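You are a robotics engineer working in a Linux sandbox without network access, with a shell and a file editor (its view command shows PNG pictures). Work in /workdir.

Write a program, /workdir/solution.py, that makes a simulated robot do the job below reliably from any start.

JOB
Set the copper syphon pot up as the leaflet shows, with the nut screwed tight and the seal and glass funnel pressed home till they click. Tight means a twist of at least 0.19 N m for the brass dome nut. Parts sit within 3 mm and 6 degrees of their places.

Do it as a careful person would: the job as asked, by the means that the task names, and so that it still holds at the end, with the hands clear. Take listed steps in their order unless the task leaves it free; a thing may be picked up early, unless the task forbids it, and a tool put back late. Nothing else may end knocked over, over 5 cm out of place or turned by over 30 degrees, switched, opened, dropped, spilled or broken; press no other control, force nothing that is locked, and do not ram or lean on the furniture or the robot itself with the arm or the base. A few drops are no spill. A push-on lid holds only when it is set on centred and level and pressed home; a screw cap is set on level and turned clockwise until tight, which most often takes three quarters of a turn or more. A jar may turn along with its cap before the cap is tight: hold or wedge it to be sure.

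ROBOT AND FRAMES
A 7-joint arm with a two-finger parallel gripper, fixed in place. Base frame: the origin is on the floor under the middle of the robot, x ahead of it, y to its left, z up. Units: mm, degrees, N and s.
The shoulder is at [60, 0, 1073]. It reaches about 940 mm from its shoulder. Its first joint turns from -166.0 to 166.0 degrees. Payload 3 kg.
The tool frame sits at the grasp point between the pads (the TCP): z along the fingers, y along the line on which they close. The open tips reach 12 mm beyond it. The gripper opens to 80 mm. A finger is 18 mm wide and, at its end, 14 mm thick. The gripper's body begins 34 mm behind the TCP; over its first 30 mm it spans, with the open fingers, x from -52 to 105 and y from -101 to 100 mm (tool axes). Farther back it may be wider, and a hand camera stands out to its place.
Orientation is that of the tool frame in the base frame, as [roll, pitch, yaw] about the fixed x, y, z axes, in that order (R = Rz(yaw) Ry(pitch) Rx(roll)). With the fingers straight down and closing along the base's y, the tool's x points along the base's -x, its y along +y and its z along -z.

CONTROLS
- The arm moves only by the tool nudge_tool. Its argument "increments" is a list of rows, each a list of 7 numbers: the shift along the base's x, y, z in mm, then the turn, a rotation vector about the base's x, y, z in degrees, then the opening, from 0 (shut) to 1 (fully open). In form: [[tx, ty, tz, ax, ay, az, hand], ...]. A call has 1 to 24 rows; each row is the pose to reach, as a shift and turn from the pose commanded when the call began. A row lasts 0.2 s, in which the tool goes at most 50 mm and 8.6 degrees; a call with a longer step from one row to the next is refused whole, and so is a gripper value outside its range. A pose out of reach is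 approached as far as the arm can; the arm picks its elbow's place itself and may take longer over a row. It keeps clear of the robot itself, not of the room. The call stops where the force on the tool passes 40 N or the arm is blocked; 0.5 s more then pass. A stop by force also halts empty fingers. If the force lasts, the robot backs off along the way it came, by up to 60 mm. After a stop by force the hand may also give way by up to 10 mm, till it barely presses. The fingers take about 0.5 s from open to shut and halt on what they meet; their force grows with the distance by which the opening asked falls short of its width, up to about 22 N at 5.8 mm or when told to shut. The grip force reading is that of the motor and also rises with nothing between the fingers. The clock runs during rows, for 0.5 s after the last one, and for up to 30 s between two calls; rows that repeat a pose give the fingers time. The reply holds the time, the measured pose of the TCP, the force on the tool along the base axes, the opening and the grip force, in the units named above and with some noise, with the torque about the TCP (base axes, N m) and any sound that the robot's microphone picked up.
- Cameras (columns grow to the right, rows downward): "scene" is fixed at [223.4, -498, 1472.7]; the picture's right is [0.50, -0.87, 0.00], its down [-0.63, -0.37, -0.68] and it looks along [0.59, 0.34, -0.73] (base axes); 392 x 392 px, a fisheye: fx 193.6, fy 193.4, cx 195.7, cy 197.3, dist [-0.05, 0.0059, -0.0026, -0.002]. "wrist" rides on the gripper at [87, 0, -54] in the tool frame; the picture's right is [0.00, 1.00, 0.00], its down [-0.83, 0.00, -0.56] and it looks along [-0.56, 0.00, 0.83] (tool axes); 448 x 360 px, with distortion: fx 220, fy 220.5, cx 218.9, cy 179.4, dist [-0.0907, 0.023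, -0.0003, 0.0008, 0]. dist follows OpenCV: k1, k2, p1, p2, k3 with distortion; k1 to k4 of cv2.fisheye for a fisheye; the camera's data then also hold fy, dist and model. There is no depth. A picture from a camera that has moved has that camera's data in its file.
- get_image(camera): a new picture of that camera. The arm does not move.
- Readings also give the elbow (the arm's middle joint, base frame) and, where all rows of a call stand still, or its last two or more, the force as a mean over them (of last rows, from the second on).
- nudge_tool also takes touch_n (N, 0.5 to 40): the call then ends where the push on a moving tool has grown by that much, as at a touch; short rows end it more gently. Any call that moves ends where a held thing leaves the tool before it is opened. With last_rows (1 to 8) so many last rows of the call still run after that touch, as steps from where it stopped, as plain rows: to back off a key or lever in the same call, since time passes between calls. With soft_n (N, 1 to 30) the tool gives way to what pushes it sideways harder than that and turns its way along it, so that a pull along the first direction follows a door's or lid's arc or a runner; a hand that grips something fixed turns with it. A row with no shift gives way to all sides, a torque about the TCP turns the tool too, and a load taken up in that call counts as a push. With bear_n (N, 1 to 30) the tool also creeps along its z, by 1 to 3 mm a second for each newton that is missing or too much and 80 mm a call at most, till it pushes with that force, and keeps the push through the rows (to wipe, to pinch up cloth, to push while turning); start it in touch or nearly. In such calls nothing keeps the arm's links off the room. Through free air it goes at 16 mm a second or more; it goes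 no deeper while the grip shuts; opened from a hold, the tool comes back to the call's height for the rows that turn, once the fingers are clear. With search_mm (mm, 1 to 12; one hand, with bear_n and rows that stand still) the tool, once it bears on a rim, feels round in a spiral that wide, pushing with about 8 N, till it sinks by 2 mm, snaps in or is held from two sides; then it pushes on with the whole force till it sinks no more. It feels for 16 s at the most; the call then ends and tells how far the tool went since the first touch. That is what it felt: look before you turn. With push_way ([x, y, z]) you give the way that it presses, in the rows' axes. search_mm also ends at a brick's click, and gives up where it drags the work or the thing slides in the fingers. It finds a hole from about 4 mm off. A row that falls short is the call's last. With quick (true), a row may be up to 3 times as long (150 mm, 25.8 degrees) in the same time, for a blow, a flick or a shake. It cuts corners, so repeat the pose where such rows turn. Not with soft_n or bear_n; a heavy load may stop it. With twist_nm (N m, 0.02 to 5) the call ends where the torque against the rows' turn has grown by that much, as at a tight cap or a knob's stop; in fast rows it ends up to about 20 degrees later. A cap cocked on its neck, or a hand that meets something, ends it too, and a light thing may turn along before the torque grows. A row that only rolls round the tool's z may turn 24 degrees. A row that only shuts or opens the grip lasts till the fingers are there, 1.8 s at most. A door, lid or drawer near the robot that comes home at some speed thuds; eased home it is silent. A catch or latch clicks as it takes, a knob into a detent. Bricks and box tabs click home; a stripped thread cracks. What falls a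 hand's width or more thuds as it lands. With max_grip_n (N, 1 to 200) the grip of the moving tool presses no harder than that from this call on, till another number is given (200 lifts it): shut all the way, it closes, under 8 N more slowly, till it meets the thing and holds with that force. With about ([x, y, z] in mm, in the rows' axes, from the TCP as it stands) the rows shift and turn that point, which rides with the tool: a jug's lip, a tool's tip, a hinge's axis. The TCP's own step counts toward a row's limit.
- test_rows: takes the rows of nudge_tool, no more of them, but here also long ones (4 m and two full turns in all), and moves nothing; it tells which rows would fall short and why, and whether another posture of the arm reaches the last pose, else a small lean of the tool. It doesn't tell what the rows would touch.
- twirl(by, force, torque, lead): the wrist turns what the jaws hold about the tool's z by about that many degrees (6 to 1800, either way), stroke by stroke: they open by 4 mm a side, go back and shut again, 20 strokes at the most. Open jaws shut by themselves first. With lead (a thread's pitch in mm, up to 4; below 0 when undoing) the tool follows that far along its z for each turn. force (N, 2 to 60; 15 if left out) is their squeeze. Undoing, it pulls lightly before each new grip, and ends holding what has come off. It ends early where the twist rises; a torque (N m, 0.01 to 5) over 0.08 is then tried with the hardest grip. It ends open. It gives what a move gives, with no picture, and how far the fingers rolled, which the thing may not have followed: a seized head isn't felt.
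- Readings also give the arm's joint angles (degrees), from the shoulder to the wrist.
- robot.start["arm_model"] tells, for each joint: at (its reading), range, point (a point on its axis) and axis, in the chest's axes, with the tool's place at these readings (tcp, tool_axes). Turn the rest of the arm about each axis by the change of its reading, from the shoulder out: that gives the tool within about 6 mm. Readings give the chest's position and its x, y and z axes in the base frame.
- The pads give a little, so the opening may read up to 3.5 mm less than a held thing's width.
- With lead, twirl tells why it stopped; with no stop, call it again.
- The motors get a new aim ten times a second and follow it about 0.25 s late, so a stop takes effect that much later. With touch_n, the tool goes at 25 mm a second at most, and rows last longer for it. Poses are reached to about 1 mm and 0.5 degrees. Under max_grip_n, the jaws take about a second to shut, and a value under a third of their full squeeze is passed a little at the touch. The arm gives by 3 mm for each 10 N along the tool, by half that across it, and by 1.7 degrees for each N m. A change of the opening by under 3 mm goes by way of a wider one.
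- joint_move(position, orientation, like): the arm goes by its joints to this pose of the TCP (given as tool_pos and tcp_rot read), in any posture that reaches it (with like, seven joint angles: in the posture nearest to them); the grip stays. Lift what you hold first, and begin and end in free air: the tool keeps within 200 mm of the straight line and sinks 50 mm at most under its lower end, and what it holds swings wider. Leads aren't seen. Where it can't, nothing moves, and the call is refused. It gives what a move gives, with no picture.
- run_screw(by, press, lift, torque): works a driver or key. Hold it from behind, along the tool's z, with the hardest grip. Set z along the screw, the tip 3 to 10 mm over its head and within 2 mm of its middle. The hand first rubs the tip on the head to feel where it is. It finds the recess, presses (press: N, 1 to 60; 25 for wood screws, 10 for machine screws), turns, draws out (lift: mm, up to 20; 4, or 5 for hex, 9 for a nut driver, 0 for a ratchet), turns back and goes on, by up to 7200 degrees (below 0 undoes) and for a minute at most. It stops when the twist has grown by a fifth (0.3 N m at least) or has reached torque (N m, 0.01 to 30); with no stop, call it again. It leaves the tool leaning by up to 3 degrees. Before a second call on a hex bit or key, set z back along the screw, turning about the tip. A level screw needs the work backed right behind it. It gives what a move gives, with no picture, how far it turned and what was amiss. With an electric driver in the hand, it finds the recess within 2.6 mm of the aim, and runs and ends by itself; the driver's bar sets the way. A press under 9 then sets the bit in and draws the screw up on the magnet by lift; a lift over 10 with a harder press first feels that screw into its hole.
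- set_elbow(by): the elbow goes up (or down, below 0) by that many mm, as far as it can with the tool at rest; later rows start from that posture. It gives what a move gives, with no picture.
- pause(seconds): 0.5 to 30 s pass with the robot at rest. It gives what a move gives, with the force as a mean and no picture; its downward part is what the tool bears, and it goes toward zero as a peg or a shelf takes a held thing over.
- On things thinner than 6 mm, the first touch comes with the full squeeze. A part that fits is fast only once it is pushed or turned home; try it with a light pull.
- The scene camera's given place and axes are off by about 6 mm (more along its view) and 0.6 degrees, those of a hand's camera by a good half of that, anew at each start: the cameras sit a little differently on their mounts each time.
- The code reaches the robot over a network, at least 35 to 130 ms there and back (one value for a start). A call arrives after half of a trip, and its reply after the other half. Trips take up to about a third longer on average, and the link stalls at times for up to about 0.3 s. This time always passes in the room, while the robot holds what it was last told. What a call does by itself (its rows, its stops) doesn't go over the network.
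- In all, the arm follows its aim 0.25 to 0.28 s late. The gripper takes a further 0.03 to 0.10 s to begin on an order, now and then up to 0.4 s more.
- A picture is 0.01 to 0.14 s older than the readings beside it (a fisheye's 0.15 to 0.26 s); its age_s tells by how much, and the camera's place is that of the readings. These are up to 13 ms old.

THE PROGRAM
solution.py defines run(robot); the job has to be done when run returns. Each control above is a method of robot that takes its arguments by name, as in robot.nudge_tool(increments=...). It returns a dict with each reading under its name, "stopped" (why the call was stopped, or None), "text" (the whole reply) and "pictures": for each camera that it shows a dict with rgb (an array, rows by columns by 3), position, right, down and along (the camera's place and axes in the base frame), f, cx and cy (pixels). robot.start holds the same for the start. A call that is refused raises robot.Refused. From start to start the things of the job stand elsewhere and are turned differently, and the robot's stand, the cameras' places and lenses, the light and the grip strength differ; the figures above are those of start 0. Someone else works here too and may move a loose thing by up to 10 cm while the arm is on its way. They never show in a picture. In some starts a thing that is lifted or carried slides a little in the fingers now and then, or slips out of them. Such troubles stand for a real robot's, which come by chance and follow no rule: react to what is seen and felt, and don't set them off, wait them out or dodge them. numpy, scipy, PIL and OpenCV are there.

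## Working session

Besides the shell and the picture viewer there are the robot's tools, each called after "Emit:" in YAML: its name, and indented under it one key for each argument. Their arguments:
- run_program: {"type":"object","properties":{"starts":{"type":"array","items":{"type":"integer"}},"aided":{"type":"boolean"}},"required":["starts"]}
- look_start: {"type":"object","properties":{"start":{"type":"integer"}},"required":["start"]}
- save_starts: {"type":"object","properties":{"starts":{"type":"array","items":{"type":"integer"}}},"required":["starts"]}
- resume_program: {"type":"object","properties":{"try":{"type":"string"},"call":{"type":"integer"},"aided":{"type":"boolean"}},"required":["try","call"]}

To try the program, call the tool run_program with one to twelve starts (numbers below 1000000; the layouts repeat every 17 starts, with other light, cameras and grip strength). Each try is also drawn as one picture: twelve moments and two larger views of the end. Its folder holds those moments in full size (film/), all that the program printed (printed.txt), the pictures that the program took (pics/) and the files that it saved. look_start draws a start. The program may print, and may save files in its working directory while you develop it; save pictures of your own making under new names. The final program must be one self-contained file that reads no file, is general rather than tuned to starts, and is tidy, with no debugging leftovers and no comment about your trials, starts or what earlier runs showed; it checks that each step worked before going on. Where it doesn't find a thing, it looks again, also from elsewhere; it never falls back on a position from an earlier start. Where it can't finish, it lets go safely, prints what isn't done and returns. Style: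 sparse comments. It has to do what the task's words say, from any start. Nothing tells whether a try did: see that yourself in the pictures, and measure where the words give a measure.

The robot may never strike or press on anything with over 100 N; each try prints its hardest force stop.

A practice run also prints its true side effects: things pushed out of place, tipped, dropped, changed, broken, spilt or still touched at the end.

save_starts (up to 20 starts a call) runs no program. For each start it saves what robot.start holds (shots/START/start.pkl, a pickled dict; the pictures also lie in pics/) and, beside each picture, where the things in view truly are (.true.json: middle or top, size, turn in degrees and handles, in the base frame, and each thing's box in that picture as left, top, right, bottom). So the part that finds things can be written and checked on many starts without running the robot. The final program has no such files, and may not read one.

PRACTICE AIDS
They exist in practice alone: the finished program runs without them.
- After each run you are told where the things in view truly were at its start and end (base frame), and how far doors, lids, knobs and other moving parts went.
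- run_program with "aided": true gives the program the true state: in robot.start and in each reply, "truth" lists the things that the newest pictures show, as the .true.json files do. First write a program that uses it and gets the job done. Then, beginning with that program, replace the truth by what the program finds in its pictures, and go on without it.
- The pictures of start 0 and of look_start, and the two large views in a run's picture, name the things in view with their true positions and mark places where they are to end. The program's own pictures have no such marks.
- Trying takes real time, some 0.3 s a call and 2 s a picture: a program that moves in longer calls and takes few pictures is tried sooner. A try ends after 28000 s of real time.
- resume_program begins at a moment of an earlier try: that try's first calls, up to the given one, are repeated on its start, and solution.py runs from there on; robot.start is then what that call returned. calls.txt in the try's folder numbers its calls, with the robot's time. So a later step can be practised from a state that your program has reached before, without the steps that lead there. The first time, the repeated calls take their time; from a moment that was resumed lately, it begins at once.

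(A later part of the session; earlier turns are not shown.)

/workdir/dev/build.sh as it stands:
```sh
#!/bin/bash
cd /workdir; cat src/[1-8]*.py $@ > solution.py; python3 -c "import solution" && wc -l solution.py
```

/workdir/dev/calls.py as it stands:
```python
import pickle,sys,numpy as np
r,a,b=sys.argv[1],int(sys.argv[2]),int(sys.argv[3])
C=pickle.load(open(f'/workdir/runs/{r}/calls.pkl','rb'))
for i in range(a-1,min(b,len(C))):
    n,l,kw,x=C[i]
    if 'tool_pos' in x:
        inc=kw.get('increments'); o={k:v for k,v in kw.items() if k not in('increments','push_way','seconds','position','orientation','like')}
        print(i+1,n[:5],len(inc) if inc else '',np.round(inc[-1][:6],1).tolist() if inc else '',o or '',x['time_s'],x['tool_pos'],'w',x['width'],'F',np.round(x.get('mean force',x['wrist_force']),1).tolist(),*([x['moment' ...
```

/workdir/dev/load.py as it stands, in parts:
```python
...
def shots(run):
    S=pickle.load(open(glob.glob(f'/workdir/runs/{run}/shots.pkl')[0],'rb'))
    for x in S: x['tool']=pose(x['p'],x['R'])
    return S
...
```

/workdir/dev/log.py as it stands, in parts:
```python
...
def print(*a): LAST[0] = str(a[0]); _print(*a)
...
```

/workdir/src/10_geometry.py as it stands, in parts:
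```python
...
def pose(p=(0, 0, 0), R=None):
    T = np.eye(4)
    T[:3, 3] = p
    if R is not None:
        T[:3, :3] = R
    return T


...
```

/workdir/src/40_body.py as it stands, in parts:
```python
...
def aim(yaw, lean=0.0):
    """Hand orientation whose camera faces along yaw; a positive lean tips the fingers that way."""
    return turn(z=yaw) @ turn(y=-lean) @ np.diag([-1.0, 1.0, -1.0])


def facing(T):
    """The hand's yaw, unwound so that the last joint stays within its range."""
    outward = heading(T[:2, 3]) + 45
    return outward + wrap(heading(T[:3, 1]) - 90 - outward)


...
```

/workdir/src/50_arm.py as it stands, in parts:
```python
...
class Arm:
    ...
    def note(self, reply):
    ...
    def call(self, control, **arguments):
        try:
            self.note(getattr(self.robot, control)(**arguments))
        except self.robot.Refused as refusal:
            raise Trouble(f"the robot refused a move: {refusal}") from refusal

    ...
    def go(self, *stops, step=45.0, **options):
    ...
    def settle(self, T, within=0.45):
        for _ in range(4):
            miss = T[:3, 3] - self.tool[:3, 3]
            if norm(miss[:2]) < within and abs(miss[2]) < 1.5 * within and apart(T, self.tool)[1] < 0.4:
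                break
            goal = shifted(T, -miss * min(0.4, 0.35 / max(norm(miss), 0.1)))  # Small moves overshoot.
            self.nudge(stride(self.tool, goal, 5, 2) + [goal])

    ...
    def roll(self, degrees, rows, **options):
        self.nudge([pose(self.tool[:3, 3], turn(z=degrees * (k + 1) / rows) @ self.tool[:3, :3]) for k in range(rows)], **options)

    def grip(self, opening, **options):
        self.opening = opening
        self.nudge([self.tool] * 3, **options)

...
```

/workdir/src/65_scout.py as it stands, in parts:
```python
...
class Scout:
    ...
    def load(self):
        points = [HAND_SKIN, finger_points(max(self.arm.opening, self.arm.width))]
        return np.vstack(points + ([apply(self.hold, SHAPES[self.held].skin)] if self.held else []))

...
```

```bash
cd /workdir; cat dev/slides.py dev/load.py dev/lay.py dev/t_plan.py
```

```text
import pickle,glob,sys,numpy as np
for f in sorted(sum((glob.glob(f'/workdir/runs/{r}*/shots.pkl') for r in sys.argv[1:]),[])):
    S=pickle.load(open(f,'rb')); last=None; ev=[]; seen={}; touched=set()
    for x in S:
        h=x['held']
        if h: touched.add(h)
        for n,t in x['truth'].items():
            if n in seen and n not in touched and np.linalg.norm(np.array(t['centre'])-seen[n]['centre'])>12: ev.append(f"MOVED {n} in {x['name']} {np.linalg.norm(np.array(t['centre'])-seen[n]['centre']):.0f}")
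            seen[n]=t
        if h and h in x['truth'] and x['truth'][h]['name'] in x['fresh']:
            d=x['R'].T@(np.array(x['truth'][h]['centre'])-x['p']); tl=x['truth'][h]['tilt']
            if last and last[0]==h and (np.linalg.norm(d-last[1])>2.2 or abs(tl-last[3])>2) and x['call']-last[2]<40: ev.append(f"{h} {x['call']} {(x['R']@(d-last[1])).round(1).tolist()} tilt {tl}")
            last=h,d,x['call'],tl
        elif not h: last=None
    if ev: print(f[14:25],'; '.join(ev[:7]))
import glob, pickle, sys, time
for _f in sorted(glob.glob('/workdir/src/[1-8]*.py')): exec(compile(open(_f).read(),_f,'exec'))
MOUNT = pose((86.8, 0, -54.1), np.array([[0, 1, 0], [-0.82681, 0, -0.56248], [-0.56248, 0, 0.82681]]).T)
def given(p): return pose(p['position'],Rotation.from_matrix(np.array([p['right'],p['down'],p['along']]).T).as_matrix())
def views_of(S,mount=MOUNT):
    """old shots (no pause): tool from the camera's place, with the constant bias taken out"""
    G=[given(x['pic'])@inv(MOUNT) for x in S]; d=np.median([x['p']-g[:3,3] for x,g in zip(S,G)],0); w=np.median([rotvec(x['R']@g[:3,:3].T) for x,g in zip(S,G)],0)
    V=[View(x['pic'],pose(g[:3,3]+d,turn(*w)@g[:3,:3]),x.get('width') or 80,mount) for x,g in zip(S,G)]
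    for v,x in zip(V,S): v.name,v.truth,v.fresh=x.get('name'),x.get('truth'),x.get('fresh')
    return V
def run_views(run,mount=MOUNT): return views_of(pickle.load(open(glob.glob(f'/workdir/runs/{run}*/shots.pkl')[0],'rb')),mount)
def overlay(view,shape,T,others=(),size=420,label=''):
    P,n=view.outline(shape,T,others); k=view.sees(P); uv=view.project(P)
    if k.sum()<3: k[:]=True
    if len(uv)==0: uv=view.project(apply(T,shape.skin)); k=np.ones(len(uv),bool)
    lo,hi=uv[k].min(0),uv[k].max(0); c=(lo+hi)/2; h=max((hi-lo).max()/2+8,20); sc=size/(2*h)
    M=np.array([[-sc,0,size/2+sc*c[0]],[0,-sc,size/2+sc*c[1]]])
    im=cv2.warpAffine(view.rgb,M,(size,size),flags=cv2.INTER_CUBIC)
    for p,ok in zip(uv@M[:,:2].T+M[:,2],k): cv2.circle(im,tuple((np.clip(p,-999,9999)*16).round().astype(int).tolist()),16,(0,255,255) if ok else (255,0,255),-1,cv2.LINE_AA,4)
    cv2.putText(im,label,(3,14),0,.45,(0,0,0),3);cv2.putText(im,label,(3,14),0,.45,(255,255,0),1)
    return im
def sheet(ims,cols=4,f='/workdir/tmp/s.png'):
    ims=list(ims)
    while len(ims)%cols: ims.append(np.zeros_like(ims[0]))
    cv2.imwrite(f,np.vstack([np.hstack(ims[i:i+cols]) for i in range(0,len(ims),cols)])[...,::-1])
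KEY={'holder':'wick holder','arm':'fork arm'}
def true_pose(t):
    n=t['name'].split()[-1]; n=KEY.get(n,n)
    if n not in SHAPES: return n,None
    R=turn(z=t['yaw']); return n,pose(np.array(t['centre'])-R@SHAPES[n].middle,R)
def true_poses(ts):
    d={n:T for n,T in map(true_pose,ts) if T is not None}
    for t in ts:
        n,T=true_pose(t)
        if T is not None and t['tilt']<1: d[n][2,3]=t['foot_top_z'][0]
    return d
def survey(s, mount=None):
    f=sorted(glob.glob(f'/workdir/runs/02[01]_start{s}/shots.pkl'))[0]; S=pickle.load(open(f,'rb'))
    if mount is None: mount=pickle.load(open('/workdir/tmp/cal.pkl','rb'))[s]
    return views_of(S,mount),S[-1]['truth']
def six(C): return np.r_[C[:3,3],rotvec(C[:3,:3])]
np.set_printoptions(suppress=True,linewidth=170,precision=2)
def shots(run):
    S=pickle.load(open(glob.glob(f'/workdir/runs/{run}/shots.pkl')[0],'rb'))
    for x in S: x['tool']=pose(x['p'],x['R'])
    return S
def view_of(x,mount=None): return View(x['pic'],x['tool'],x['width'],x['mount'] if mount is None else mount)
def truth_of(x,n):
    t=x['truth'].get(n)
    if t is None or t['name'] not in x['fresh']: return None
    T=pose(np.array(t['centre'])-turn(z=t['yaw'])@SHAPES[n].middle,turn(z=t['yaw']))
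    if n=='stand': T[2,3]=750
    return T
exec(open('/workdir/dev/load.py').read())
import json
def layout(s):
    t={x['name']:x for c in('wrist','scene') for x in json.load(open(f'/workdir/shots/{s}/pics/000_{c}.true.json'))['things']}
    W=true_poses(t.values()); g=W['globe']; R=g[:3,:3]
    W['board']=pose(g[:3,3]-R@np.array(ON_BOARD['globe']),R)
    for k,v in ON_BOARD.items(): W[k]=W['board']@pose(v)
    W['stand']=pose((535,493,750),turn(z=-45)); return W
class Fake:
    def __init__(s,n): s.start=pickle.load(open(f'/workdir/shots/{n}/start.pkl','rb'))
ch=Chain(Fake(0).start)
def job_at(run,shot=None,call=None):
    S=shots(run); x=S[shot]; C=pickle.load(open(f'/workdir/runs/{run}/calls.pkl','rb')); s=int(run.split('start')[1])
    j=Job(Fake(s%17)); j.places.update(x['places']); j.held,j.hold=x['held'],x['hold']; j.bench.table=j.places['stand'][2,3]; j.arm.mount=x['mount']
    r=[c[3] for c in C[:call or x['call']] if 'tool_pos' in c[3]][-1]; j.arm.note(r); j.arm.opening=0 if j.held else j.arm.width
    return j
def why(j,stops):
    b,load,A,q=j.bench,j.load(),j.arm.tool,j.arm.joints
    print('from',A[:3,3].round(),round(facing(A)),q.round(),'to',[T[:3,3].round() for T in stops],round(facing(stops[0])),'gaps',round(b.gap(apply(A,load)),1),round(b.gap(apply(stops[0],load)),1))
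    t=time.time(); d=b.route(A,q,stops,load); print(' direct',d is not None)
    if d is None:
        way,high=b.change_posture(A,q,stops,load); print(' up',way[-1][:3,3].round(),'swing to',high.round(),j.arm.chain.forward(high)[0][:3,3].round(),f'{time.time()-t:.0f}s')
exec(open('/workdir/dev/lay.py').read())
for s in map(int,sys.argv[1:]):
    t=time.time(); j=Job(Fake(s)); j.places.update(layout(s)); W=j.places; arm=j.arm; out=[]
    arm.tool=pose((480,470,1120),aim(235)); arm.joints=ch.solve(arm.tool,np.array([55,13,-8,94,2,73,-188.]),30)
    def go(*stops,**k):
        q=j.bench.trace([arm.tool,*stops],arm.joints)[1]
        if q is None: raise Trouble('go')
        arm.tool,arm.joints=stops[-1],q
    def swing(q): arm.joints=q; arm.tool=ch.forward(q)[0]; out.append('S')
    arm.go,arm.swing=go,swing
    try:
        for st in STEPS:
            m,g,stops=j.plan(st); arm.opening=arm.width=g.wide; j.travel(*stops); go(*stops[1:]); out.append(f'{st.name[:3]}{m:.0f}')
            j.hold=j.expected_hold(st,g,stops[1]); j.held=st.name; del W[st.name]; arm.opening=arm.width=g.width
            m,stops=j.plan_place(st,g,j.hold); j.travel(*stops); go(*stops[1:]); j.held=None; W[st.name]=j.seat(st)
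    except Trouble as e: out.append(f'FAIL {st.name} {e}')
    print(s,f'{time.time()-t:.0f}s',*out,flush=True)
```

```bash
cd /workdir; python3 dev/calls.py 027_start20 430 445 m | cut -c1-220; echo; python3 - <<'E'
import pickle,glob,numpy as np
# force after the lift, per part
from collections import defaultdict
D=defaultdict(list)
for f in sorted(glob.glob('/workdir/runs/02[2-7]*/calls.pkl')):
    try: C=pickle.load(open(f,'rb'))
    except Exception as e: continue
    for i,c in enumerate(C[:-1]):
        if c[1].endswith('pick') and C[i+1][1].endswith('place'):
            F=c[3].get('wrist_force'); 
            # pause in place
            P=[x[3].get('mean force') for x in C[i+1:i+12] if x[0]=='pause']
            P0=[x[3].get('mean force') for x in C[max(0,i-14):i] if x[0]=='pause']
            if F and P: D[c[1]].append((F[2],P[0][2],P0[-1][2],P0[0][2]))
for k,v in D.items():
    v=np.array(v); print(k,len(v),'after lift',v[:,0].min(),v[:,0].max(),'| pause',np.round(np.percentile(v[:,1],[0,50,100]),1),'| gripped',np.round(np.percentile(v[:,2],[0,50,100]),1),'| before',np.round(np.percentile(v[:,3],[0,50,100]),1))
E
```

```text
430 nudge 2 [-0.3, -0.4, 1.2, -0.2, 0.2, -0.1]  918.2 [373.0, 753.8, 913.2] w 22.1 F [-0.2, -0.5, -0.7] [0.03, -0.01, 0.02] [179.8, 50.2, -172.9] [73.0, 54.0, 2.0, 67.0, -63.0, 55.0, 104.0]  
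431 nudge 2 [0.5, -0.8, 0.2, -0.2, 0.2, -0.1]  919.2 [373.7, 752.5, 914.2] w 22.1 F [0.1, 0.2, -0.1] [0.02, -0.01, 0.03] [-179.5, 49.9, -172.4] [73.0, 54.0, 2.0, 68.0, -62.0, 55.0, 104.0]  
432 nudge 2 [-0.0, 0.1, -0.4, 0.3, -0.1, -0.1]  920.2 [373.5, 752.5, 914.1] w 22.1 F [-0.6, 0.4, 0.5] [0.02, 0.01, 0.02] [179.9, 49.8, -173.2] [73.0, 54.0, 2.0, 68.0, -62.0, 55.0, 104.0]  
433 nudge 11 [39.7, 5.2, -34.0, -0.0, -0.2, 0.3] {'touch_n': 4} 922.9 [412.6, 755.8, 880.1] w 22.1 F [0.4, 0.2, -0.1] [-0.01, -0.02, 0.0] [179.8, 49.8, -173.2] [71.0, 61.0, 1.0, 60.0, -62.0, 53.0, 102.0]  
434 nudge 2 [2.7, 2.0, -1.8, -0.1, -0.2, 0.2]  923.9 [416.4, 758.0, 877.9] w 22.1 F [-0.6, 0.0, -0.5] [0.01, -0.01, -0.02] [-179.7, 50.2, -172.4] [71.0, 62.0, 1.0, 59.0, -62.0, 52.0, 101.0]  
435 nudge 2 [-0.6, -0.0, 0.2, 0.2, 0.2, -0.2]  924.9 [415.4, 758.8, 878.0] w 22.1 F [-0.3, -0.3, 1.2] [-0.02, -0.01, 0.0] [-179.7, 50.2, -172.4] [71.0, 62.0, 1.0, 59.0, -62.0, 53.0, 101.0]  
436 nudge 2 [0.1, -0.5, 0.1, 0.2, 0.2, -0.2]  925.8 [415.8, 758.6, 878.5] w 22.1 F [-0.3, 0.3, -0.4] [0.01, 0.01, 0.0] [179.6, 50.1, -173.4] [71.0, 62.0, 1.0, 58.0, -62.0, 53.0, 102.0]  
437 nudge 2 [-0.2, -0.4, -0.2, -0.3, 0.1, 0.3]  926.8 [415.8, 758.6, 878.5] w 22.1 F [-0.4, -0.4, 0.2] [-0.01, 0.01, 0.01] [179.6, 50.1, -173.4] [71.0, 62.0, 1.0, 58.0, -62.0, 53.0, 102.0]  
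438 nudge 3 [0.0, 0.0, 0.0, 0.0, 0.0, 0.0]  928.2 [415.0, 758.6, 879.0] w 3.5 F [-1.0, -0.4, 0.1] [-0.01, 0.09, -0.03] [-179.9, 49.8, -172.7] [71.0, 62.0, 1.0, 59.0, -62.0, 53.0, 101.0]  
439 pause    929.5 [415.1, 758.6, 879.1] w 3.5 F [-1.2, -0.5, -0.1] [-0.06, 0.07, -0.02] [-179.9, 49.8, -172.7] [71.0, 62.0, 1.0, 59.0, -62.0, 53.0, 101.0]  
441 nudge 5 [0.4, -0.6, 39.0, 0.1, -0.2, -0.1]  931.2 [415.8, 758.0, 918.8] w 3.5 F [0.9, 0.1, -4.3] [0.09, -0.04, -0.01] [179.9, 50.0, -172.8] [71.0, 58.0, 2.0, 61.0, -61.0, 54.0, 99.0]  
442 nudge 22 [-43.2, -136.4, 375.2, -0.0, 0.0, 8.1]  939.1 [374.2, 620.4, 1292.4] w 3.5 F [0.2, 0.0, -4.5] [0.07, -0.02, -0.06] [179.9, 49.8, -164.9] [66.0, 9.0, 6.0, 88.0, -48.0, 60.0, 73.0]  
443 nudge 22 [174.8, -274.0, 1.6, -0.0, -0.2, 119.8]  944.1 [547.0, 348.0, 1294.4] w 3.5 F [-0.3, 0.3, -5.2] [-0.01, 0.06, 0.01] [179.7, 50.1, -45.4] [46.0, 22.0, -38.0, 67.0, 60.0, 118.0, -109.0]  
444 nudge 16 [108.1, 73.5, -340.4, -0.0, -0.4, 0.2]  947.9 [654.6, 421.3, 952.9] w 4.2 F [-0.3, 0.5, -3.8] [-0.03, 0.05, 0.02] [-179.6, 49.5, -44.4] [40.0, 58.0, -32.0, 57.0, 69.0, 100.0, -126.0]  pop
445 pause    949.2 [654.6, 421.5, 953.3] w 4.2 F [0.2, 0.3, -3.2] [-0.15, -0.11, 0.03] [-179.6, 49.4, -44.4] [40.0, 58.0, -32.0, 57.0, 69.0, 100.0, -126.0]  

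burner pick 22 after lift -2.2 -0.7 | pause [-1.6 -1.2 -1. ] | gripped [-0.2 -0.   0.2] | before [-0.2 -0.1  0.2]
wick holder pick 21 after lift -1.1 0.6 | pause [-0.5 -0.2 -0. ] | gripped [-0.2 -0.   2.7] | before [-0.3  0.1  0.2]
snuffer pick 19 after lift -0.7 0.9 | pause [-0.5 -0.2 -0.1] | gripped [-0.3  0.   0.3] | before [-0.3  0.   0.2]
windscreen pick 20 after lift -1.7 -0.1 | pause [-0.8 -0.6  0.1] | gripped [-0.3  0.1  2.5] | before [-0.2 -0.   0.3]
fork arm pick 23 after lift -2.6 -0.5 | pause [-1.6 -1.3  0.1] | gripped [0.  0.3 2.6] | before [-0.2  0.1  0.3]
nut pick 21 after lift -1.3 0.4 | pause [-0.8 -0.5 -0.2] | gripped [-0.3 -0.   0.2] | before [-0.3 -0.   0.3]
globe pick 19 after lift -2.6 -0.1 | pause [-1.9 -1.6 -1.2] | gripped [-0.2 -0.   0.4] | before [-0.2  0.   0.3]
seal pick 20 after lift -1.4 1.0 | pause [-0.3 -0.2  0.1] | gripped [-0.2  0.   0.2] | before [-0.3  0.   0.3]
funnel pick 18 after lift -1.7 -0.4 | pause [-1.6 -1.3 -1.1] | gripped [-0.2  0.   2.6] | before [-0.2  0.   0.1]
filter pick 15 after lift -0.7 0.8 | pause [-0.5 -0.2 -0. ] | gripped [-0.2  0.2  0.7] | before [-0.3  0.   0.3]
lid pick 17 after lift -1.7 0.2 | pause [-0.8 -0.6 -0.3] | gripped [-0.2  0.1  0.6] | before [-0.2  0.   0.2]
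stirrer pick 18 after lift -4.3 0.8 | pause [-3.2 -0.   0.1] | gripped [-0.3  0.1  0.7] | before [-0.2  0.   0.3]
```

```bash
cd /workdir; python3 - <<'E'
import pickle,glob,numpy as np
s=pickle.load(open('/workdir/shots/0/start.pkl','rb')); print(s['arm_model']['range'])
for f in sorted(glob.glob('/workdir/runs/027*/calls.pkl')):
    C=pickle.load(open(f,'rb')); print(f[14:26])
    for i,(n,l,kw,x) in enumerate(C):
        if l.startswith('nut') and (n=='twirl' or 'twist_nm' in kw or ('bear_n' in kw and abs(kw['increments'][-1][5])>10)):
            print('  ',i+1,n[:5],round(kw.get('twist_nm',0),2),'z',x['tool_pos'][2],'Mz',x['moment'][2],'q7',round(C[i-1][3]['joint angles'][6]) if 'joint angles' in C[i-1][3] else '', round(x['joint angles'][6]),'g',x['grip_force'],x.get('fingers rolled',''),(x['stopped'] or '')[:75])
E
```

```text
[[-164.0, 164.0], [-99.0, 99.0], [-164.0, 164.0], [6.0, 174.0], [-164.0, 164.0], [-33.0, 179.0], [-209.0, 119.0]]
027_start17/
   192 nudge 0 z 969.6 Mz -0.02 q7 14 120 g 43.1  
   193 twirl 0 z 965.2 Mz -0.01 q7 120 103 g 0.1 880.0 
   198 twirl 0 z 963.1 Mz 0.01 q7 103 104 g 0.1 900.0 
   203 twirl 0 z 964.4 Mz 0.03 q7 104 25 g 0.1 297.0 the twist at the wrist rose to the torque asked for
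   211 nudge 0.24 z 963.4 Mz -0.13 q7 -8 -1 g 43.2  stopped in row 3: the torque grew by the amount asked; the commanded pose i
   219 nudge 0.32 z 964.6 Mz -0.12 q7 -10 4 g 42.8  stopped in row 6: the torque grew by the amount asked; the commanded pose i
027_start18/
   188 nudge 0 z 969.9 Mz -0.03 q7 12 120 g 23.9  
   191 twirl 0 z 966.7 Mz -0.03 q7 118 48 g 0.0 1000.0 
   193 twirl 0 z 962.5 Mz -0.05 q7 48 106 g 0.1 960.0 
   195 twirl 0 z 965.7 Mz 0.0 q7 105 -4 g 0.1 399.0 the twist at the wrist rose to the torque asked for
   200 nudge 0.24 z 964.1 Mz -0.05 q7 -9 -4 g 24.4  stopped in row 3: the torque grew by the amount asked; the commanded pose i
   208 nudge 0.32 z 963.6 Mz 0.13 q7 -10 58 g 24.3  
   216 nudge 0.32 z 964.3 Mz 0.16 q7 -6 62 g 23.7  
   221 nudge 0.32 z 964.1 Mz 0.16 q7 -6 62 g 23.8  
027_start20/
   247 nudge 0 z 971.6 Mz -0.04 q7 -13 99 g 25.7  
   251 twirl 0 z 968.3 Mz -0.03 q7 99 19 g 0.1 1000.0 
   252 twirl 0 z 967.0 Mz 0.01 q7 19 97 g 0.0 980.0 
   253 twirl 0 z 966.5 Mz 0.0 q7 97 -35 g 0.0 93.0 the twist at the wrist rose to the torque asked for
   261 nudge 0.24 z 964.4 Mz -0.07 q7 -11 9 g 25.6  stopped in row 8: the torque grew by the amount asked; the commanded pose i
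   265 nudge 0.32 z 963.8 Mz 0.19 q7 -9 59 g 25.9  
   271 nudge 0.32 z 963.6 Mz 0.14 q7 -7 62 g 26.4  
   277 nudge 0.32 z 963.8 Mz 0.21 q7 -7 62 g 26.0  
027_start21/
   194 nudge 0 z 971.1 Mz -0.04 q7 10 120 g 28.0  
   197 twirl 0 z 968.9 Mz -0.03 q7 119 52 g 0.1 1000.0 
   202 twirl 0 z 966.4 Mz 0.03 q7 52 101 g 0.1 950.0 
   207 twirl 0 z 965.7 Mz -0.02 q7 101 -23 g 0.0 189.0 the twist at the wrist rose to the torque asked for
   215 nudge 0.24 z 963.4 Mz -0.11 q7 -11 -8 g 28.0  stopped in row 3: the torque grew by the amount asked; the commanded pose i
   223 nudge 0.32 z 964.0 Mz 0.02 q7 -10 15 g 27.9  stopped in row 10: the torque grew by the amount asked; the commanded pose 
027_start26/
   202 nudge 0 z 967.1 Mz 0.04 q7 21 120 g 26.9  stopped in row 8: the force on the tool passed its limit at 40 N (the readi
   203 twirl 0 z 964.2 Mz 0.0 q7 120 48 g 11.1 0.0 the grip shut on nothing
027_start27/
   181 nudge 0 z 969.4 Mz -0.01 q7 14 120 g 39.6  
   183 twirl 0 z 967.0 Mz 0.01 q7 119 105 g 0.1 880.0 
   188 twirl 0 z 963.1 Mz 0.01 q7 105 107 g 0.2 900.0 
   191 twirl 0 z 964.0 Mz 0.0 q7 107 -144 g 0.0 469.0 the twist at the wrist rose to the torque asked for
   200 nudge 0.24 z 963.9 Mz 0.01 q7 -18 -16 g 40.3  stopped in row 3: the torque grew by the amount asked; the commanded pose i
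   204 nudge 0.32 z 963.9 Mz -0.12 q7 -10 8 g 39.9  stopped in row 8: the torque grew by the amount asked; the commanded pose i
027_start28/
   198 nudge 0 z 968.3 Mz 0.0 q7 13 120 g 28.2  
   200 twirl 0 z 965.4 Mz -0.01 q7 119 50 g 0.1 1000.0 
   203 twirl 0 z 962.5 Mz -0.02 q7 50 108 g 0.1 960.0 
   206 twirl 0 z 965.9 Mz -0.01 q7 108 -31 g 0.1 174.0 the twist at the wrist rose to the torque asked for
   210 nudge 0.24 z 964.5 Mz -0.09 q7 -10 -10 g 28.3  stopped in row 2: the torque grew by the amount asked; the commanded pose i
   214 nudge 0.32 z 964.6 Mz -0.07 q7 -10 13 g 28.4  stopped in row 9: the torque grew by the amount asked; the commanded pose i
027_start29/
   187 nudge 0 z 970.3 Mz -0.01 q7 14 120 g 24.7  
   188 twirl 0 z 965.9 Mz -0.02 q7 120 104 g 0.0 880.0 
   191 twirl 0 z 961.6 Mz 0.02 q7 104 29 g 0.1 1000.0 
   196 twirl 0 z 965.9 Mz 0.03 q7 29 0 g 0.1 198.0 the twist at the wrist rose to the torque asked for
   201 nudge 0.24 z 963.4 Mz -0.03 q7 -9 0 g 24.7  stopped in row 4: the torque grew by the amount asked; the commanded pose i
   205 nudge 0.32 z 963.4 Mz -0.1 q7 -9 4 g 24.3  stopped in row 6: the torque grew by the amount asked; the commanded pose i
027_start30/
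027_start31/
   183 nudge 0 z 970.6 Mz -0.01 q7 4 118 g 27.8  
   187 twirl 0 z 967.0 Mz 0.02 q7 118 116 g 0.1 890.0 
   188 twirl 0 z 964.6 Mz 0.01 q7 116 108 g 0.0 890.0 
   190 twirl 0 z 965.4 Mz -0.03 q7 108 110 g 0.1 711.0 
   192 twirl 0 z 965.9 Mz -0.01 q7 110 10 g 0.1 653.0 the twist at the wrist rose to the torque asked for
   199 nudge 0.24 z 963.9 Mz -0.11 q7 -9 7 g 28.1  stopped in row 7: the torque grew by the amount asked; the commanded pose i
   207 nudge 0.32 z 964.0 Mz -0.17 q7 -9 8 g 28.5  stopped in row 7: the torque grew by the amount asked; the commanded pose i
027_start32/
   194 nudge 0 z 969.6 Mz -0.03 q7 13 120 g 20.7  
   196 twirl 0 z 964.4 Mz 0.06 q7 119 47 g 0.1 1000.0 
   198 twirl 0 z 962.5 Mz 0.0 q7 47 -27 g 0.1 1000.0 
   203 twirl 0 z 966.2 Mz 0.01 q7 -27 65 g 0.1 82.0 the twist at the wrist rose to the torque asked for
   207 nudge 0.24 z 963.7 Mz -0.2 q7 -5 20 g 20.8  stopped in row 11: the torque grew by the amount asked; the commanded pose 
   212 nudge 0.32 z 964.2 Mz 0.04 q7 -8 60 g 21.6  
   220 nudge 0.32 z 964.2 Mz 0.0 q7 -6 62 g 20.9  
   228 nudge 0.32 z 964.1 Mz -0.07 q7 -6 26 g 20.8  stopped in row 13: the torque grew by the amount asked; the commanded pose 
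027_start33/
   174 nudge 0 z 970.4 Mz 0.0 q7 7 120 g 22.8  
   178 twirl 0 z 966.2 Mz -0.04 q7 119 43 g 0.0 1000.0 
   181 twirl 0 z 963.7 Mz -0.02 q7 43 100 g 0.0 960.0 
   183 twirl 0 z 966.1 Mz -0.02 q7 100 37 g 0.0 119.0 the twist at the wrist rose to the torque asked for
   187 nudge 0.24 z 963.7 Mz -0.14 q7 -7 -2 g 22.8  stopped in row 3: the torque grew by the amount asked; the commanded pose i
   195 nudge 0.32 z 963.2 Mz -0.2 q7 -9 -1 g 23.1  stopped in row 4: the torque grew by the amount asked; the commanded pose i
```

```bash
cd /workdir; python3 - <<'E'
import pickle,glob,numpy as np
S=pickle.load(open('runs/027_start33/shots.pkl','rb'))
print(S[-1]['truth']['nut']); print(S[-1]['truth']['stand'])
C=pickle.load(open('runs/027_start33/calls.pkl','rb'))
for i in (182,186,194): print(C[i][3]['text'],'\n')
for f in sorted(glob.glob('/workdir/runs/027*/shots.pkl')):
    S=pickle.load(open(f,'rb'))
    x=[x for x in S if x['name'].startswith('globe')]
    if x: t=x[-1]['truth']; print(f[14:26],t['nut']['yaw'],t['stand']['yaw'],t['fork arm']['yaw'],t['nut']['centre'],t['nut']['foot_top_z'], [ (y['truth']['nut']['yaw']) for y in S if y['name']=='nut place'])
E
cat runs/027_start33/calls.txt | sed -n 180,197p | cut -c1-200
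```

```text
{'name': 'brass dome nut', 'centre': [493.0, 535.0, 960.0], 'size': [26.0, 26.0, 22.0], 'yaw': -87.0, 'tilt': 0, 'foot_top_z': [949.0, 971.0]}
{'name': 'walnut syphon stand', 'centre': [535.0, 494.0, 854.0], 'size': [176.0, 116.0, 209.0], 'yaw': -45.0, 'tilt': 0, 'foot_top_z': [750.0, 959.0]}
time_s: 502.0
tool_pos: [494.2, 534.2, 966.1]
tcp_rot: [179.1, 0.2, -162.3]
wrist_force: [0.3, 0.7, 0.0]
mean force: [0.11, 0.15, -0.13]
moment: [-0.01, -0.01, -0.02]
width: 39.7
grip_force: 0.0
joint angles: [40.2, 30.5, 12.6, 92.1, -6.8, 57.6, 37.1]
elbow: [220.1, 165.6, 1303.5]
chest position: [-0.1, 0.0, 1072.9]
chest axes: [[1.0, 0.0, 0.0], [0.0, 1.0, 0.0], [0.0, 0.0, 1.0]]
fingers rolled: 119.0
strokes: 3
stopped: the twist at the wrist rose to the torque asked for 

time_s: 508.7
tool_pos: [493.6, 533.9, 963.7]
tcp_rot: [179.9, -0.2, -119.9]
wrist_force: [-2.0, 0.6, 0.1]
moment: [0.02, -0.03, -0.14]
width: 25.2
grip_force: 22.8
joint angles: [35.0, 31.8, 19.3, 91.4, -11.6, 59.0, -2.5]
elbow: [235.4, 157.1, 1298.6]
joints allow a turn about the tool's z of: [130.0, -220.0]
chest position: [-0.1, 0.0, 1072.9]
chest axes: [[1.0, 0.0, 0.0], [0.0, 1.0, 0.0], [0.0, 0.0, 1.0]]
stopped in row 3: the torque grew by the amount asked; the commanded pose is now the measured one 

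time_s: 518.4
tool_pos: [493.1, 534.1, 963.2]
tcp_rot: [179.7, -0.3, -121.8]
wrist_force: [-1.1, -0.3, 1.1]
moment: [-0.03, 0.03, -0.2]
width: 25.2
grip_force: 23.1
joint angles: [35.3, 31.9, 19.0, 91.2, -11.3, 59.2, -0.8]
elbow: [236.4, 156.3, 1298.0]
joints allow a turn about the tool's z of: [130.0, -230.0]
chest position: [-0.1, 0.0, 1072.9]
chest axes: [[1.0, 0.0, 0.0], [0.0, 1.0, 0.0], [0.0, 0.0, 1.0]]
stopped in row 4: the torque grew by the amount asked; the commanded pose is now the measured one 

027_start17/ -47.0 -44.0 -46.0 [493.0, 535.0, 960.0] [949.0, 971.0] [-15.0, -15.0, -47.0]
027_start18/ -44.0 -45.0 -46.0 [493.0, 534.0, 960.0] [949.0, 971.0] [-24.0, -44.0]
027_start21/ -56.0 -45.0 -46.0 [494.0, 534.0, 960.0] [949.0, 971.0] [-39.0, -56.0]
027_start27/ -53.0 -43.0 -43.0 [492.0, 536.0, 960.0] [949.0, 971.0] [-36.0, -53.0]
027_start28/ -54.0 -44.0 -46.0 [493.0, 535.0, 960.0] [949.0, 971.0] [-37.0, -54.0]
027_start29/ -90.0 -43.0 -45.0 [494.0, 538.0, 960.0] [949.0, 971.0] [-61.0, -60.0, -90.0]
027_start31/ -95.0 -45.0 -47.0 [494.0, 534.0, 960.0] [949.0, 971.0] [-77.0, -95.0]
027_start32/ -113.0 -44.0 -47.0 [492.0, 537.0, 960.0] [949.0, 971.0] [-79.0, -79.0, -113.0]
027_start33/ -87.0 -45.0 -46.0 [493.0, 535.0, 960.0] [949.0, 971.0] [-70.0, -87.0]
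180 414.6 s nudge_tool
181 473.8 s twirl
182 474.8 s nudge_tool
183 502.0 s twirl
184 503.2 s nudge_tool
185 506.0 s nudge_tool
186 507.5 s nudge_tool
187 508.7 s nudge_tool
188 510.1 s nudge_tool
189 511.2 s nudge_tool
190 512.2 s nudge_tool
191 513.3 s nudge_tool
192 514.3 s nudge_tool
193 515.3 s nudge_tool
194 516.8 s nudge_tool
195 518.4 s nudge_tool
196 519.9 s nudge_tool
197 521.9 s nudge_tool
```

```bash
cd /workdir; cat > dev/x2.py <<'E'

def run(robot):
    arm = Arm(robot); arm.opening = 0
    def yaws():
        t = {x['name'].split()[-1]: x for x in robot.get_image(camera='wrist')['truth']}
        return [t[k]['yaw'] if k in t else None for k in ('nut', 'stand')]
    def step(d, n, every):
        out = []
        for k in range(n):
            robot.nudge_tool(increments=[[0, 0, 0, 0, 0, d, 0]] * 2)
            arm.call('pause', seconds=0.5)
            out.append(f"{facing(arm.tool):.1f}:{arm.reply['moment'][2]:.2f}" + (str(yaws()) if k % every == every - 1 else ''))
        print(' '.join(out))
    print(yaws(), facing(arm.tool))
    arm.grip(40); print('open', yaws()); arm.grip(0)
    step(-1.5, 10, 5)
    arm.grip(40); print('open', yaws()); arm.grip(0)
    step(1.5, 20, 2)
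    step(-1.5, 30, 2)
E
dev/build.sh dev/x2.py
```

```text
1473 solution.py
```

Emit:
resume_program:
  try: "027_start33"
  call: 195
  aided: true

```text
start 33: the program crashed; ended at 513 s after 0 calls; force stops 0; side effects: vac nut is still touched; picture: runs/028_start33/film.png
truly, at the start (base frame, mm): copper spirit burner middle [630.0, 381.0, 769.0], turned -46.0 degrees; white wick holder middle [321.0, 704.0, 775.0], turned -51.0 degrees; steel snuffer middle [441.0, 414.0, 761.0], turned -56.0 degrees; steel windscreen middle [687.0, 279.0, 777.0], turned -26.0 degrees; copper fork arm middle [314.0, 561.0, 754.0], turned -61.0 degrees; collared glass globe middle [384.0, 660.0, 818.0], turned -51.0 degrees; white cloth filter middle [277.0, 769.0, 803.0], turned -51.0 degrees; copper syphon lid middle [762.0, 377.0, 764.0], turned -39.0 degrees; round handled stirrer middle [393.0, 726.0, 823.0], turned -51.0 degrees; brass dome nut middle [395.0, 465.0, 761.0], turned -73.0 degrees; red rubber seal middle [533.0, 304.0, 760.0], turned -59.0 degrees; small glass funnel middle [347.0, 758.0, 877.0], turned -51.0 degrees; walnut syphon stand middle [535.0, 493.0, 854.0], turned -45.0 degrees
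truly, at the end (base frame, mm): copper spirit burner middle [548.0, 480.0, 782.0], turned 30.0 degrees; white wick holder middle [549.0, 480.0, 806.0], turned -28.0 degrees; steel snuffer middle [550.0, 480.0, 822.0], turned -6.0 degrees; steel windscreen middle [549.0, 480.0, 814.0], turned 37.0 degrees; copper fork arm middle [524.0, 504.0, 944.0], turned -47.0 degrees; collared glass globe middle [384.0, 660.0, 818.0], turned -51.0 degrees; white cloth filter middle [277.0, 769.0, 803.0], turned -51.0 degrees; copper syphon lid middle [762.0, 377.0, 764.0], turned -39.0 degrees; round handled stirrer middle [393.0, 726.0, 823.0], turned -51.0 degrees; brass dome nut middle [494.0, 535.0, 960.0], turned -88.0 degrees; small glass funnel middle [347.0, 758.0, 877.0], turned -51.0 degrees; walnut syphon stand middle [535.0, 494.0, 854.0], turned -45.0 degrees; beech drying board middle [356.0, 714.0, 810.0], turned -51.0 degrees; flask cup middle [679.0, 834.0, 982.0], turned -45.0 degrees; vacuum flask middle [679.0, 834.0, 876.0], turned -45.0 degrees; leaflet middle [870.0, 490.0, 883.0], turned -46.0 degrees
Traceback (most recent call last):
  File "solution.py", line 1457, in run
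    arm = Arm(robot); arm.opening = 0
  File "solution.py", line 665, in __init__
    camera = robot.start["pictures"]["wrist"]
             ~~~~~~~~~~~~~~~~~~~~~~~^^^^^^^^^
KeyError: 'wrist'
```

```bash
cd /workdir; sed -i "s/    arm = Arm(robot); arm.opening = 0/    robot.start['pictures'] = robot.get_image(camera='wrist')['pictures']; robot.start.setdefault('arm_model', None); arm = Arm.__new__(Arm); arm.robot, arm.holding, arm.clicks = robot, False, 0; arm.note(robot.start); arm.opening = 0/" dev/x2.py; dev/build.sh dev/x2.py
```

```text
1473 solution.py
```

Emit:
resume_program:
  try: "027_start33"
  call: 195
  aided: true

```text
start 33: the program ran to its end; ended at 655 s after 155 calls; force stops 0; side effects: vac nut is still touched; picture: runs/029_start33/film.png
truly, at the start (base frame, mm): copper spirit burner middle [630.0, 381.0, 769.0], turned -46.0 degrees; white wick holder middle [321.0, 704.0, 775.0], turned -51.0 degrees; steel snuffer middle [441.0, 414.0, 761.0], turned -56.0 degrees; steel windscreen middle [687.0, 279.0, 777.0], turned -26.0 degrees; copper fork arm middle [314.0, 561.0, 754.0], turned -61.0 degrees; collared glass globe middle [384.0, 660.0, 818.0], turned -51.0 degrees; white cloth filter middle [277.0, 769.0, 803.0], turned -51.0 degrees; copper syphon lid middle [762.0, 377.0, 764.0], turned -39.0 degrees; round handled stirrer middle [393.0, 726.0, 823.0], turned -51.0 degrees; brass dome nut middle [395.0, 465.0, 761.0], turned -73.0 degrees; red rubber seal middle [533.0, 304.0, 760.0], turned -59.0 degrees; small glass funnel middle [347.0, 758.0, 877.0], turned -51.0 degrees; walnut syphon stand middle [535.0, 493.0, 854.0], turned -45.0 degrees
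truly, at the end (base frame, mm): copper spirit burner middle [548.0, 480.0, 782.0], turned 30.0 degrees; white wick holder middle [549.0, 480.0, 806.0], turned -28.0 degrees; steel snuffer middle [549.0, 480.0, 822.0], turned -6.0 degrees; steel windscreen middle [549.0, 480.0, 814.0], turned 37.0 degrees; copper fork arm middle [523.0, 503.0, 944.0], turned -48.0 degrees; collared glass globe middle [384.0, 660.0, 818.0], turned -51.0 degrees; white cloth filter middle [277.0, 769.0, 803.0], turned -51.0 degrees; copper syphon lid middle [762.0, 377.0, 764.0], turned -39.0 degrees; round handled stirrer middle [393.0, 726.0, 823.0], turned -51.0 degrees; brass dome nut middle [494.0, 535.0, 960.0], turned -92.0 degrees; red rubber seal middle [533.0, 304.0, 760.0], turned -59.0 degrees; small glass funnel middle [347.0, 758.0, 877.0], turned -51.0 degrees; walnut syphon stand middle [535.0, 494.0, 854.0], turned -45.0 degrees; beech drying board middle [356.0, 714.0, 810.0], turned -51.0 degrees; flask cup middle [679.0, 834.0, 982.0], turned -45.0 degrees; vacuum flask middle [679.0, 834.0, 876.0], turned -45.0 degrees
[-88.0, -45.0] 57.499999999999986
open [-88.0, -45.0]
56.3:0.14 55.0:0.17 53.5:0.10 51.9:0.14 50.3:0.14[-90.0, -45.0] 49.0:0.14 47.4:0.05 46.1:0.17 44.5:0.13 43.0:0.09[-91.0, -45.0]
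open [-91.0, -45.0]
43.9:0.04 45.3:-0.14[-90.0, -45.0] 46.9:0.02 48.5:0.00[-90.0, -45.0] 50.0:0.04 51.5:-0.02[-90.0, -45.0] 53.2:-0.01 54.4:-0.07[-89.0, -45.0] 55.9:-0.12 57.3:-0.10[-89.0, -45.0] 58.7:-0.02 60.5:-0.08[-88.0, -45.0] 62.0:-0.03 63.4:-0.09[-86.0, -45.0] 64.9:-0.02 66.4:0.00[-83.0, -45.0] 67.9:-0.04 69.5:-0.04[-80.0, -45.0] 70.9:-0.03 72.5:-0.04[-77.0, -45.0]
71.1:0.06 69.8:0.05[-78.0, -45.0] 68.2:0.04 66.6:0.03[-80.0, -45.0] 65.2:0.04 63.7:0.06[-82.0, -45.0] 62.3:0.04 60.8:0.01[-84.0, -45.0] 59.4:0.15 58.0:0.10[-87.0, -45.0] 56.4:0.06 55.0:0.22[-89.0, -45.0] 53.5:0.10 51.9:0.23[-90.0, -45.0] 50.5:0.18 48.8:0.17[-90.0, -45.0] 47.2:0.12 45.9:0.02[-90.0, -45.0] 44.5:0.08 42.7:0.06[-91.0, -45.0] 41.4:0.10 40.0:0.09[-91.0, -45.0] 38.3:0.09 36.9:0.00[-91.0, -45.0] 35.5:0.10 34.0:0.08[-91.0, -45.0] 32.3:0.08 31.0:0.07[-91.0, -45.0] 29.4:0.18 27.9:0.07[-92.0, -45.0]
```

```bash
cd /workdir; cat > dev/x2.py <<'E'

def run(robot):
    arm = Arm.__new__(Arm); arm.robot, arm.holding, arm.clicks = robot, False, 0; arm.note(robot.start); arm.opening = 44
    def truth(): return {x['name'].split()[-1]: x for x in robot.get_image(camera='wrist')['truth']}
    def yaws():
        t = truth(); return [int(t[k]['yaw']) if k in t else None for k in ('nut', 'stand')]
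    def step(d, n, every, rows=2):
        out = []
        for k in range(n):
            robot.nudge_tool(increments=[[0, 0, 0, 0, 0, d * (i + 1) / rows, 0] for i in range(rows)])
            arm.call('pause', seconds=0.5)
            out.append(f"{arm.reply['moment'][2]:.2f}" + (arm.reply.get('heard') or '') + (str(yaws()) if k % every == every - 1 else ''))
        print(' '.join(out))
    print('after twirl', yaws())
    c = truth()['nut']['centre']
    def regrip(**k):
        arm.grip(44); T = pose((c[0], c[1], 964), aim(facing(arm.tool) + arm.joints[6] + 10)); arm.go(T); arm.settle(T); arm.grip(0, **k); arm.grip(0); print('grip', arm.reply['grip_force'], arm.reply['moment'], yaws())
    regrip(max_grip_n=26)
    step(-5, 8, 1, 4)
    arm.grip(44); print('open', yaws())
    regrip(max_grip_n=200)
    step(-3, 8, 1, 3)
    step(2, 14, 1)
    step(-1.5, 20, 1)
E
dev/build.sh dev/x2.py
```

```text
1478 solution.py
```

Emit:
resume_program:
  try: "027_start17"
  call: 203
  aided: true

```text
start 17: the program ran to its end; ended at 686 s after 167 calls; force stops 0; side effects: vac nut is still touched; picture: runs/030_start17/film.png
truly, at the start (base frame, mm): copper spirit burner middle [637.0, 396.0, 769.0], turned -35.0 degrees; white wick holder middle [415.0, 712.0, 775.0], turned -25.0 degrees; steel snuffer middle [492.0, 338.0, 761.0], turned -68.0 degrees; steel windscreen middle [672.0, 263.0, 777.0], turned -36.0 degrees; copper fork arm middle [317.0, 611.0, 754.0], turned -32.0 degrees; collared glass globe middle [491.0, 700.0, 818.0], turned -25.0 degrees; white cloth filter middle [347.0, 751.0, 803.0], turned -25.0 degrees; copper syphon lid middle [757.0, 379.0, 764.0], turned -56.0 degrees; round handled stirrer middle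 [470.0, 763.0, 823.0], turned -25.0 degrees; brass dome nut middle [419.0, 578.0, 761.0], turned -54.0 degrees; red rubber seal middle [451.0, 400.0, 760.0], turned -37.0 degrees; small glass funnel middle [415.0, 772.0, 877.0], turned -25.0 degrees
truly, at the end (base frame, mm): copper spirit burner middle [532.0, 476.0, 782.0], turned 134.0 degrees; white wick holder middle [532.0, 475.0, 806.0], turned -35.0 degrees; steel snuffer middle [531.0, 475.0, 822.0], turned -30.0 degrees; steel windscreen middle [531.0, 475.0, 814.0], turned 13.0 degrees; copper fork arm middle [513.0, 503.0, 944.0], turned -60.0 degrees; collared glass globe middle [490.0, 700.0, 818.0], turned -25.0 degrees; white cloth filter middle [346.0, 751.0, 803.0], turned -26.0 degrees; copper syphon lid middle [757.0, 379.0, 764.0], turned -56.0 degrees; round handled stirrer middle [470.0, 763.0, 823.0], turned -25.0 degrees; brass dome nut middle [492.0, 540.0, 960.0], turned -50.0 degrees; red rubber seal middle [451.0, 400.0, 760.0], turned -37.0 degrees; small glass funnel middle [414.0, 771.0, 877.0], turned -26.0 degrees; walnut syphon stand middle [523.0, 491.0, 854.0], turned -57.0 degrees; beech drying board middle [441.0, 736.0, 810.0], turned -25.0 degrees; flask cup middle [678.0, 835.0, 982.0], turned -45.0 degrees; vacuum flask middle [678.0, 835.0, 876.0], turned -45.0 degrees
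after twirl [-46, -57]
grip 22.9 [-0.07, 0.01, 0.05] [-46, -57]
0.08[-46, -57] 0.01[-46, -57] 0.14[-46, -57] 0.09[-46, -57] 0.14[-47, -57] 0.17[-47, -57] -0.05[-47, -57] 0.05[-47, -57]
open [-47, -57]
grip 42.9 [0.02, -0.01, 0.12] [-47, -57]
0.02[-47, -57] 0.04[-47, -57] 0.06[-47, -57] 0.13[-47, -57] 0.24[-48, -57] 0.15[-49, -57] 0.13[-49, -57] 0.15[-50, -57]
-0.09[-49, -57] -0.02[-49, -57] -0.08[-49, -57] -0.12[-49, -57] 0.00[-49, -57] -0.12[-48, -57] -0.16[-48, -57] -0.15[-47, -57] -0.09[-45, -57] -0.08[-43, -57] -0.03[-41, -57] -0.03[-39, -57] -0.03[-37, -57] -0.01[-35, -57]
0.06[-36, -57] 0.05[-37, -57] 0.07[-38, -57] 0.08[-39, -57] 0.06[-40, -57] 0.10[-41, -57] 0.16[-42, -57] 0.09[-42, -57] 0.07[-44, -57] 0.11[-45, -57] 0.14[-46, -57] 0.15[-46, -57] 0.18[-47, -57] 0.18[-48, -57] 0.12[-48, -57] 0.12[-49, -57] 0.16[-49, -57] 0.16[-50, -57] 0.24[-50, -57] 0.03[-50, -57]
```

```bash
cd /workdir; python3 - <<'E'
s=open('dev/x2.py').read()
i=s.index("    regrip(max_grip_n=26)")
s=s[:i]+'''    regrip()
    step(4, 7, 7)
    for rate in (0.5, 2.0):
      for tw in (0.07, 0.1, 0.13, 0.16, 0.19, 0.22, 0.25, 0.28, 0.32, 0.36, 0.42):
        arm.grip(30); arm.grip(0); m0 = arm.reply['moment'][2]; f0 = facing(arm.tool)
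        if arm.joints[6] > 60: regrip(); m0 = arm.reply['moment'][2]; f0 = facing(arm.tool)
        arm.roll(-24 * rate, 24, twist_nm=max(0.03, tw - m0))
        print(rate, tw, 'm0', m0, 'stop' if arm.stopped else 'none', f'rolled {f0 - facing(arm.tool):.1f}', 'm', arm.reply['moment'][2], yaws(), arm.reply.get('heard') or '')
      if rate < 1: regrip(); step(5, 8, 8)
'''
open('dev/x2.py','w').write(s)
E
dev/build.sh dev/x2.py
```

```text
1480 solution.py
```

Emit:
resume_program:
  try: "027_start17"
  call: 203
  aided: true

```text
start 17: the program ran to its end; ended at 736 s after 136 calls; force stops 0; side effects: vac nut is still touched; picture: runs/031_start17/film.png
truly, at the start (base frame, mm): copper spirit burner middle [637.0, 396.0, 769.0], turned -35.0 degrees; white wick holder middle [415.0, 712.0, 775.0], turned -25.0 degrees; steel snuffer middle [492.0, 338.0, 761.0], turned -68.0 degrees; steel windscreen middle [672.0, 263.0, 777.0], turned -36.0 degrees; copper fork arm middle [317.0, 611.0, 754.0], turned -32.0 degrees; collared glass globe middle [491.0, 700.0, 818.0], turned -25.0 degrees; white cloth filter middle [347.0, 751.0, 803.0], turned -25.0 degrees; copper syphon lid middle [757.0, 379.0, 764.0], turned -56.0 degrees; round handled stirrer middle [470.0, 763.0, 823.0], turned -25.0 degrees; brass dome nut middle [419.0, 578.0, 761.0], turned -54.0 degrees; red rubber seal middle [451.0, 400.0, 760.0], turned -37.0 degrees; small glass funnel middle [415.0, 772.0, 877.0], turned -25.0 degrees
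truly, at the end (base frame, mm): copper spirit burner middle [531.0, 477.0, 782.0], turned 134.0 degrees; white wick holder middle [531.0, 477.0, 806.0], turned -34.0 degrees; steel snuffer middle [531.0, 476.0, 822.0], turned -29.0 degrees; steel windscreen middle [531.0, 477.0, 814.0], turned 14.0 degrees; copper fork arm middle [512.0, 504.0, 944.0], turned -60.0 degrees; collared glass globe middle [490.0, 700.0, 818.0], turned -25.0 degrees; white cloth filter middle [346.0, 751.0, 803.0], turned -26.0 degrees; copper syphon lid middle [757.0, 379.0, 764.0], turned -56.0 degrees; round handled stirrer middle [470.0, 763.0, 823.0], turned -25.0 degrees; brass dome nut middle [491.0, 541.0, 960.0], turned -50.0 degrees; red rubber seal middle [451.0, 400.0, 760.0], turned -37.0 degrees; small glass funnel middle [414.0, 771.0, 877.0], turned -26.0 degrees; walnut syphon stand middle [522.0, 493.0, 854.0], turned -57.0 degrees; beech drying board middle [441.0, 736.0, 810.0], turned -25.0 degrees; flask cup middle [678.0, 835.0, 982.0], turned -45.0 degrees; vacuum flask middle [678.0, 835.0, 876.0], turned -45.0 degrees
after twirl [-46, -57]
grip 43.3 [0.09, 0.06, 0.02] [-46, -57]
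0.01 -0.08 -0.02 -0.05 -0.01 -0.03 -0.05[-25, -57]
0.5 0.07 m0 0.04 stop rolled 0.3 m -0.04 [-25, -57] 
0.5 0.1 m0 0.02 stop rolled 3.7 m 0.03 [-28, -57] 
0.5 0.13 m0 -0.01 stop rolled 7.6 m -0.04 [-36, -57] 
0.5 0.16 m0 0.01 stop rolled 0.9 m 0.03 [-37, -57] 
0.5 0.19 m0 0.0 stop rolled 2.7 m -0.07 [-39, -57] 
0.5 0.22 m0 0.0 stop rolled 1.2 m 0.01 [-41, -57] 
0.5 0.25 m0 0.04 stop rolled 0.7 m -0.02 [-41, -57] 
0.5 0.28 m0 0.0 stop rolled 6.3 m -0.02 [-44, -57] 
0.5 0.32 m0 -0.08 none rolled 11.4 m 0.14 [-47, -57] 
0.5 0.36 m0 0.06 stop rolled 11.3 m 0.01 [-48, -57] 
0.5 0.42 m0 -0.03 none rolled 11.2 m 0.29 [-51, -57] 
grip 42.7 [-0.09, -0.11, 0.06] [-51, -57]
-0.05 -0.13 -0.06 -0.10 -0.07 -0.11 -0.12 -0.08[-41, -57]
2.0 0.07 m0 0.02 stop rolled 0.4 m -0.09 [-40, -57] 
2.0 0.1 m0 0.04 stop rolled 0.1 m 0.03 [-39, -57] 
2.0 0.13 m0 0.0 stop rolled 0.3 m -0.11 [-40, -57] 
2.0 0.16 m0 0.0 stop rolled 0.5 m -0.08 [-40, -57] 
2.0 0.19 m0 0.02 stop rolled 0.6 m -0.08 [-40, -57] 
2.0 0.22 m0 -0.01 stop rolled 1.3 m 0.07 [-41, -57] 
2.0 0.25 m0 0.02 stop rolled 0.5 m -0.13 [-41, -57] 
2.0 0.28 m0 0.0 stop rolled 3.0 m -0.14 [-44, -57] 
2.0 0.32 m0 0.01 stop rolled 3.0 m -0.1 [-46, -57] 
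2.0 0.36 m0 -0.02 stop rolled 4.9 m -0.03 [-48, -57] 
2.0 0.42 m0 -0.09 none rolled 47.3 m 0.3 [-50, -57]
```

```bash
cd /workdir; cat > dev/x2.py <<'E'

def run(robot):
    arm = Arm.__new__(Arm); arm.robot, arm.holding, arm.clicks = robot, False, 0; arm.note(robot.start); arm.opening = 44
    def truth(): return {x['name'].split()[-1]: x for x in robot.get_image(camera='wrist')['truth']}
    C = [None]
    def yaws():
        t = truth(); C[0] = t['nut']['centre']; return '/'.join(str(int(t[k]['yaw'])) if k in t else '?' for k in ('nut', 'stand'))
    print('after twirl', yaws())
    def regrip(q7=-60, z=964, **k):
        c = C[0]; arm.grip(44); T = pose((c[0], c[1], z), aim(facing(arm.tool) + arm.joints[6] - q7)); arm.go(T); arm.settle(T); arm.grip(0, **k)
    def undo():
        regrip(0); y0 = truth()['nut']['yaw']
        for _ in range(12):
            arm.roll(8, 3)
            if truth()['nut']['yaw'] > y0 + 8: break
        return yaws()
    for rate, rows, n in ((3, 24, 3), (8, 18, 3), (20, 7, 3), (0.7, 24, 4)):
        out = []
        for k in range(n):
            regrip(); arm.roll(-rate * rows, rows); m = arm.reply['moment'][2]; w = arm.width; arm.grip(44)
            out.append(f'{m:.2f} w{w} {yaws()}')
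        print(rate, *out, '| undo', undo(), sep='  ')
    regrip(); out = []
    for k in range(40):
        arm.roll(-2, 2); out.append(f"{arm.reply['moment'][2]:.2f}" + (f'[{yaws()}]' if k % 2 else ''))
    print(*out)
E
dev/build.sh dev/x2.py
```

```text
1480 solution.py
```

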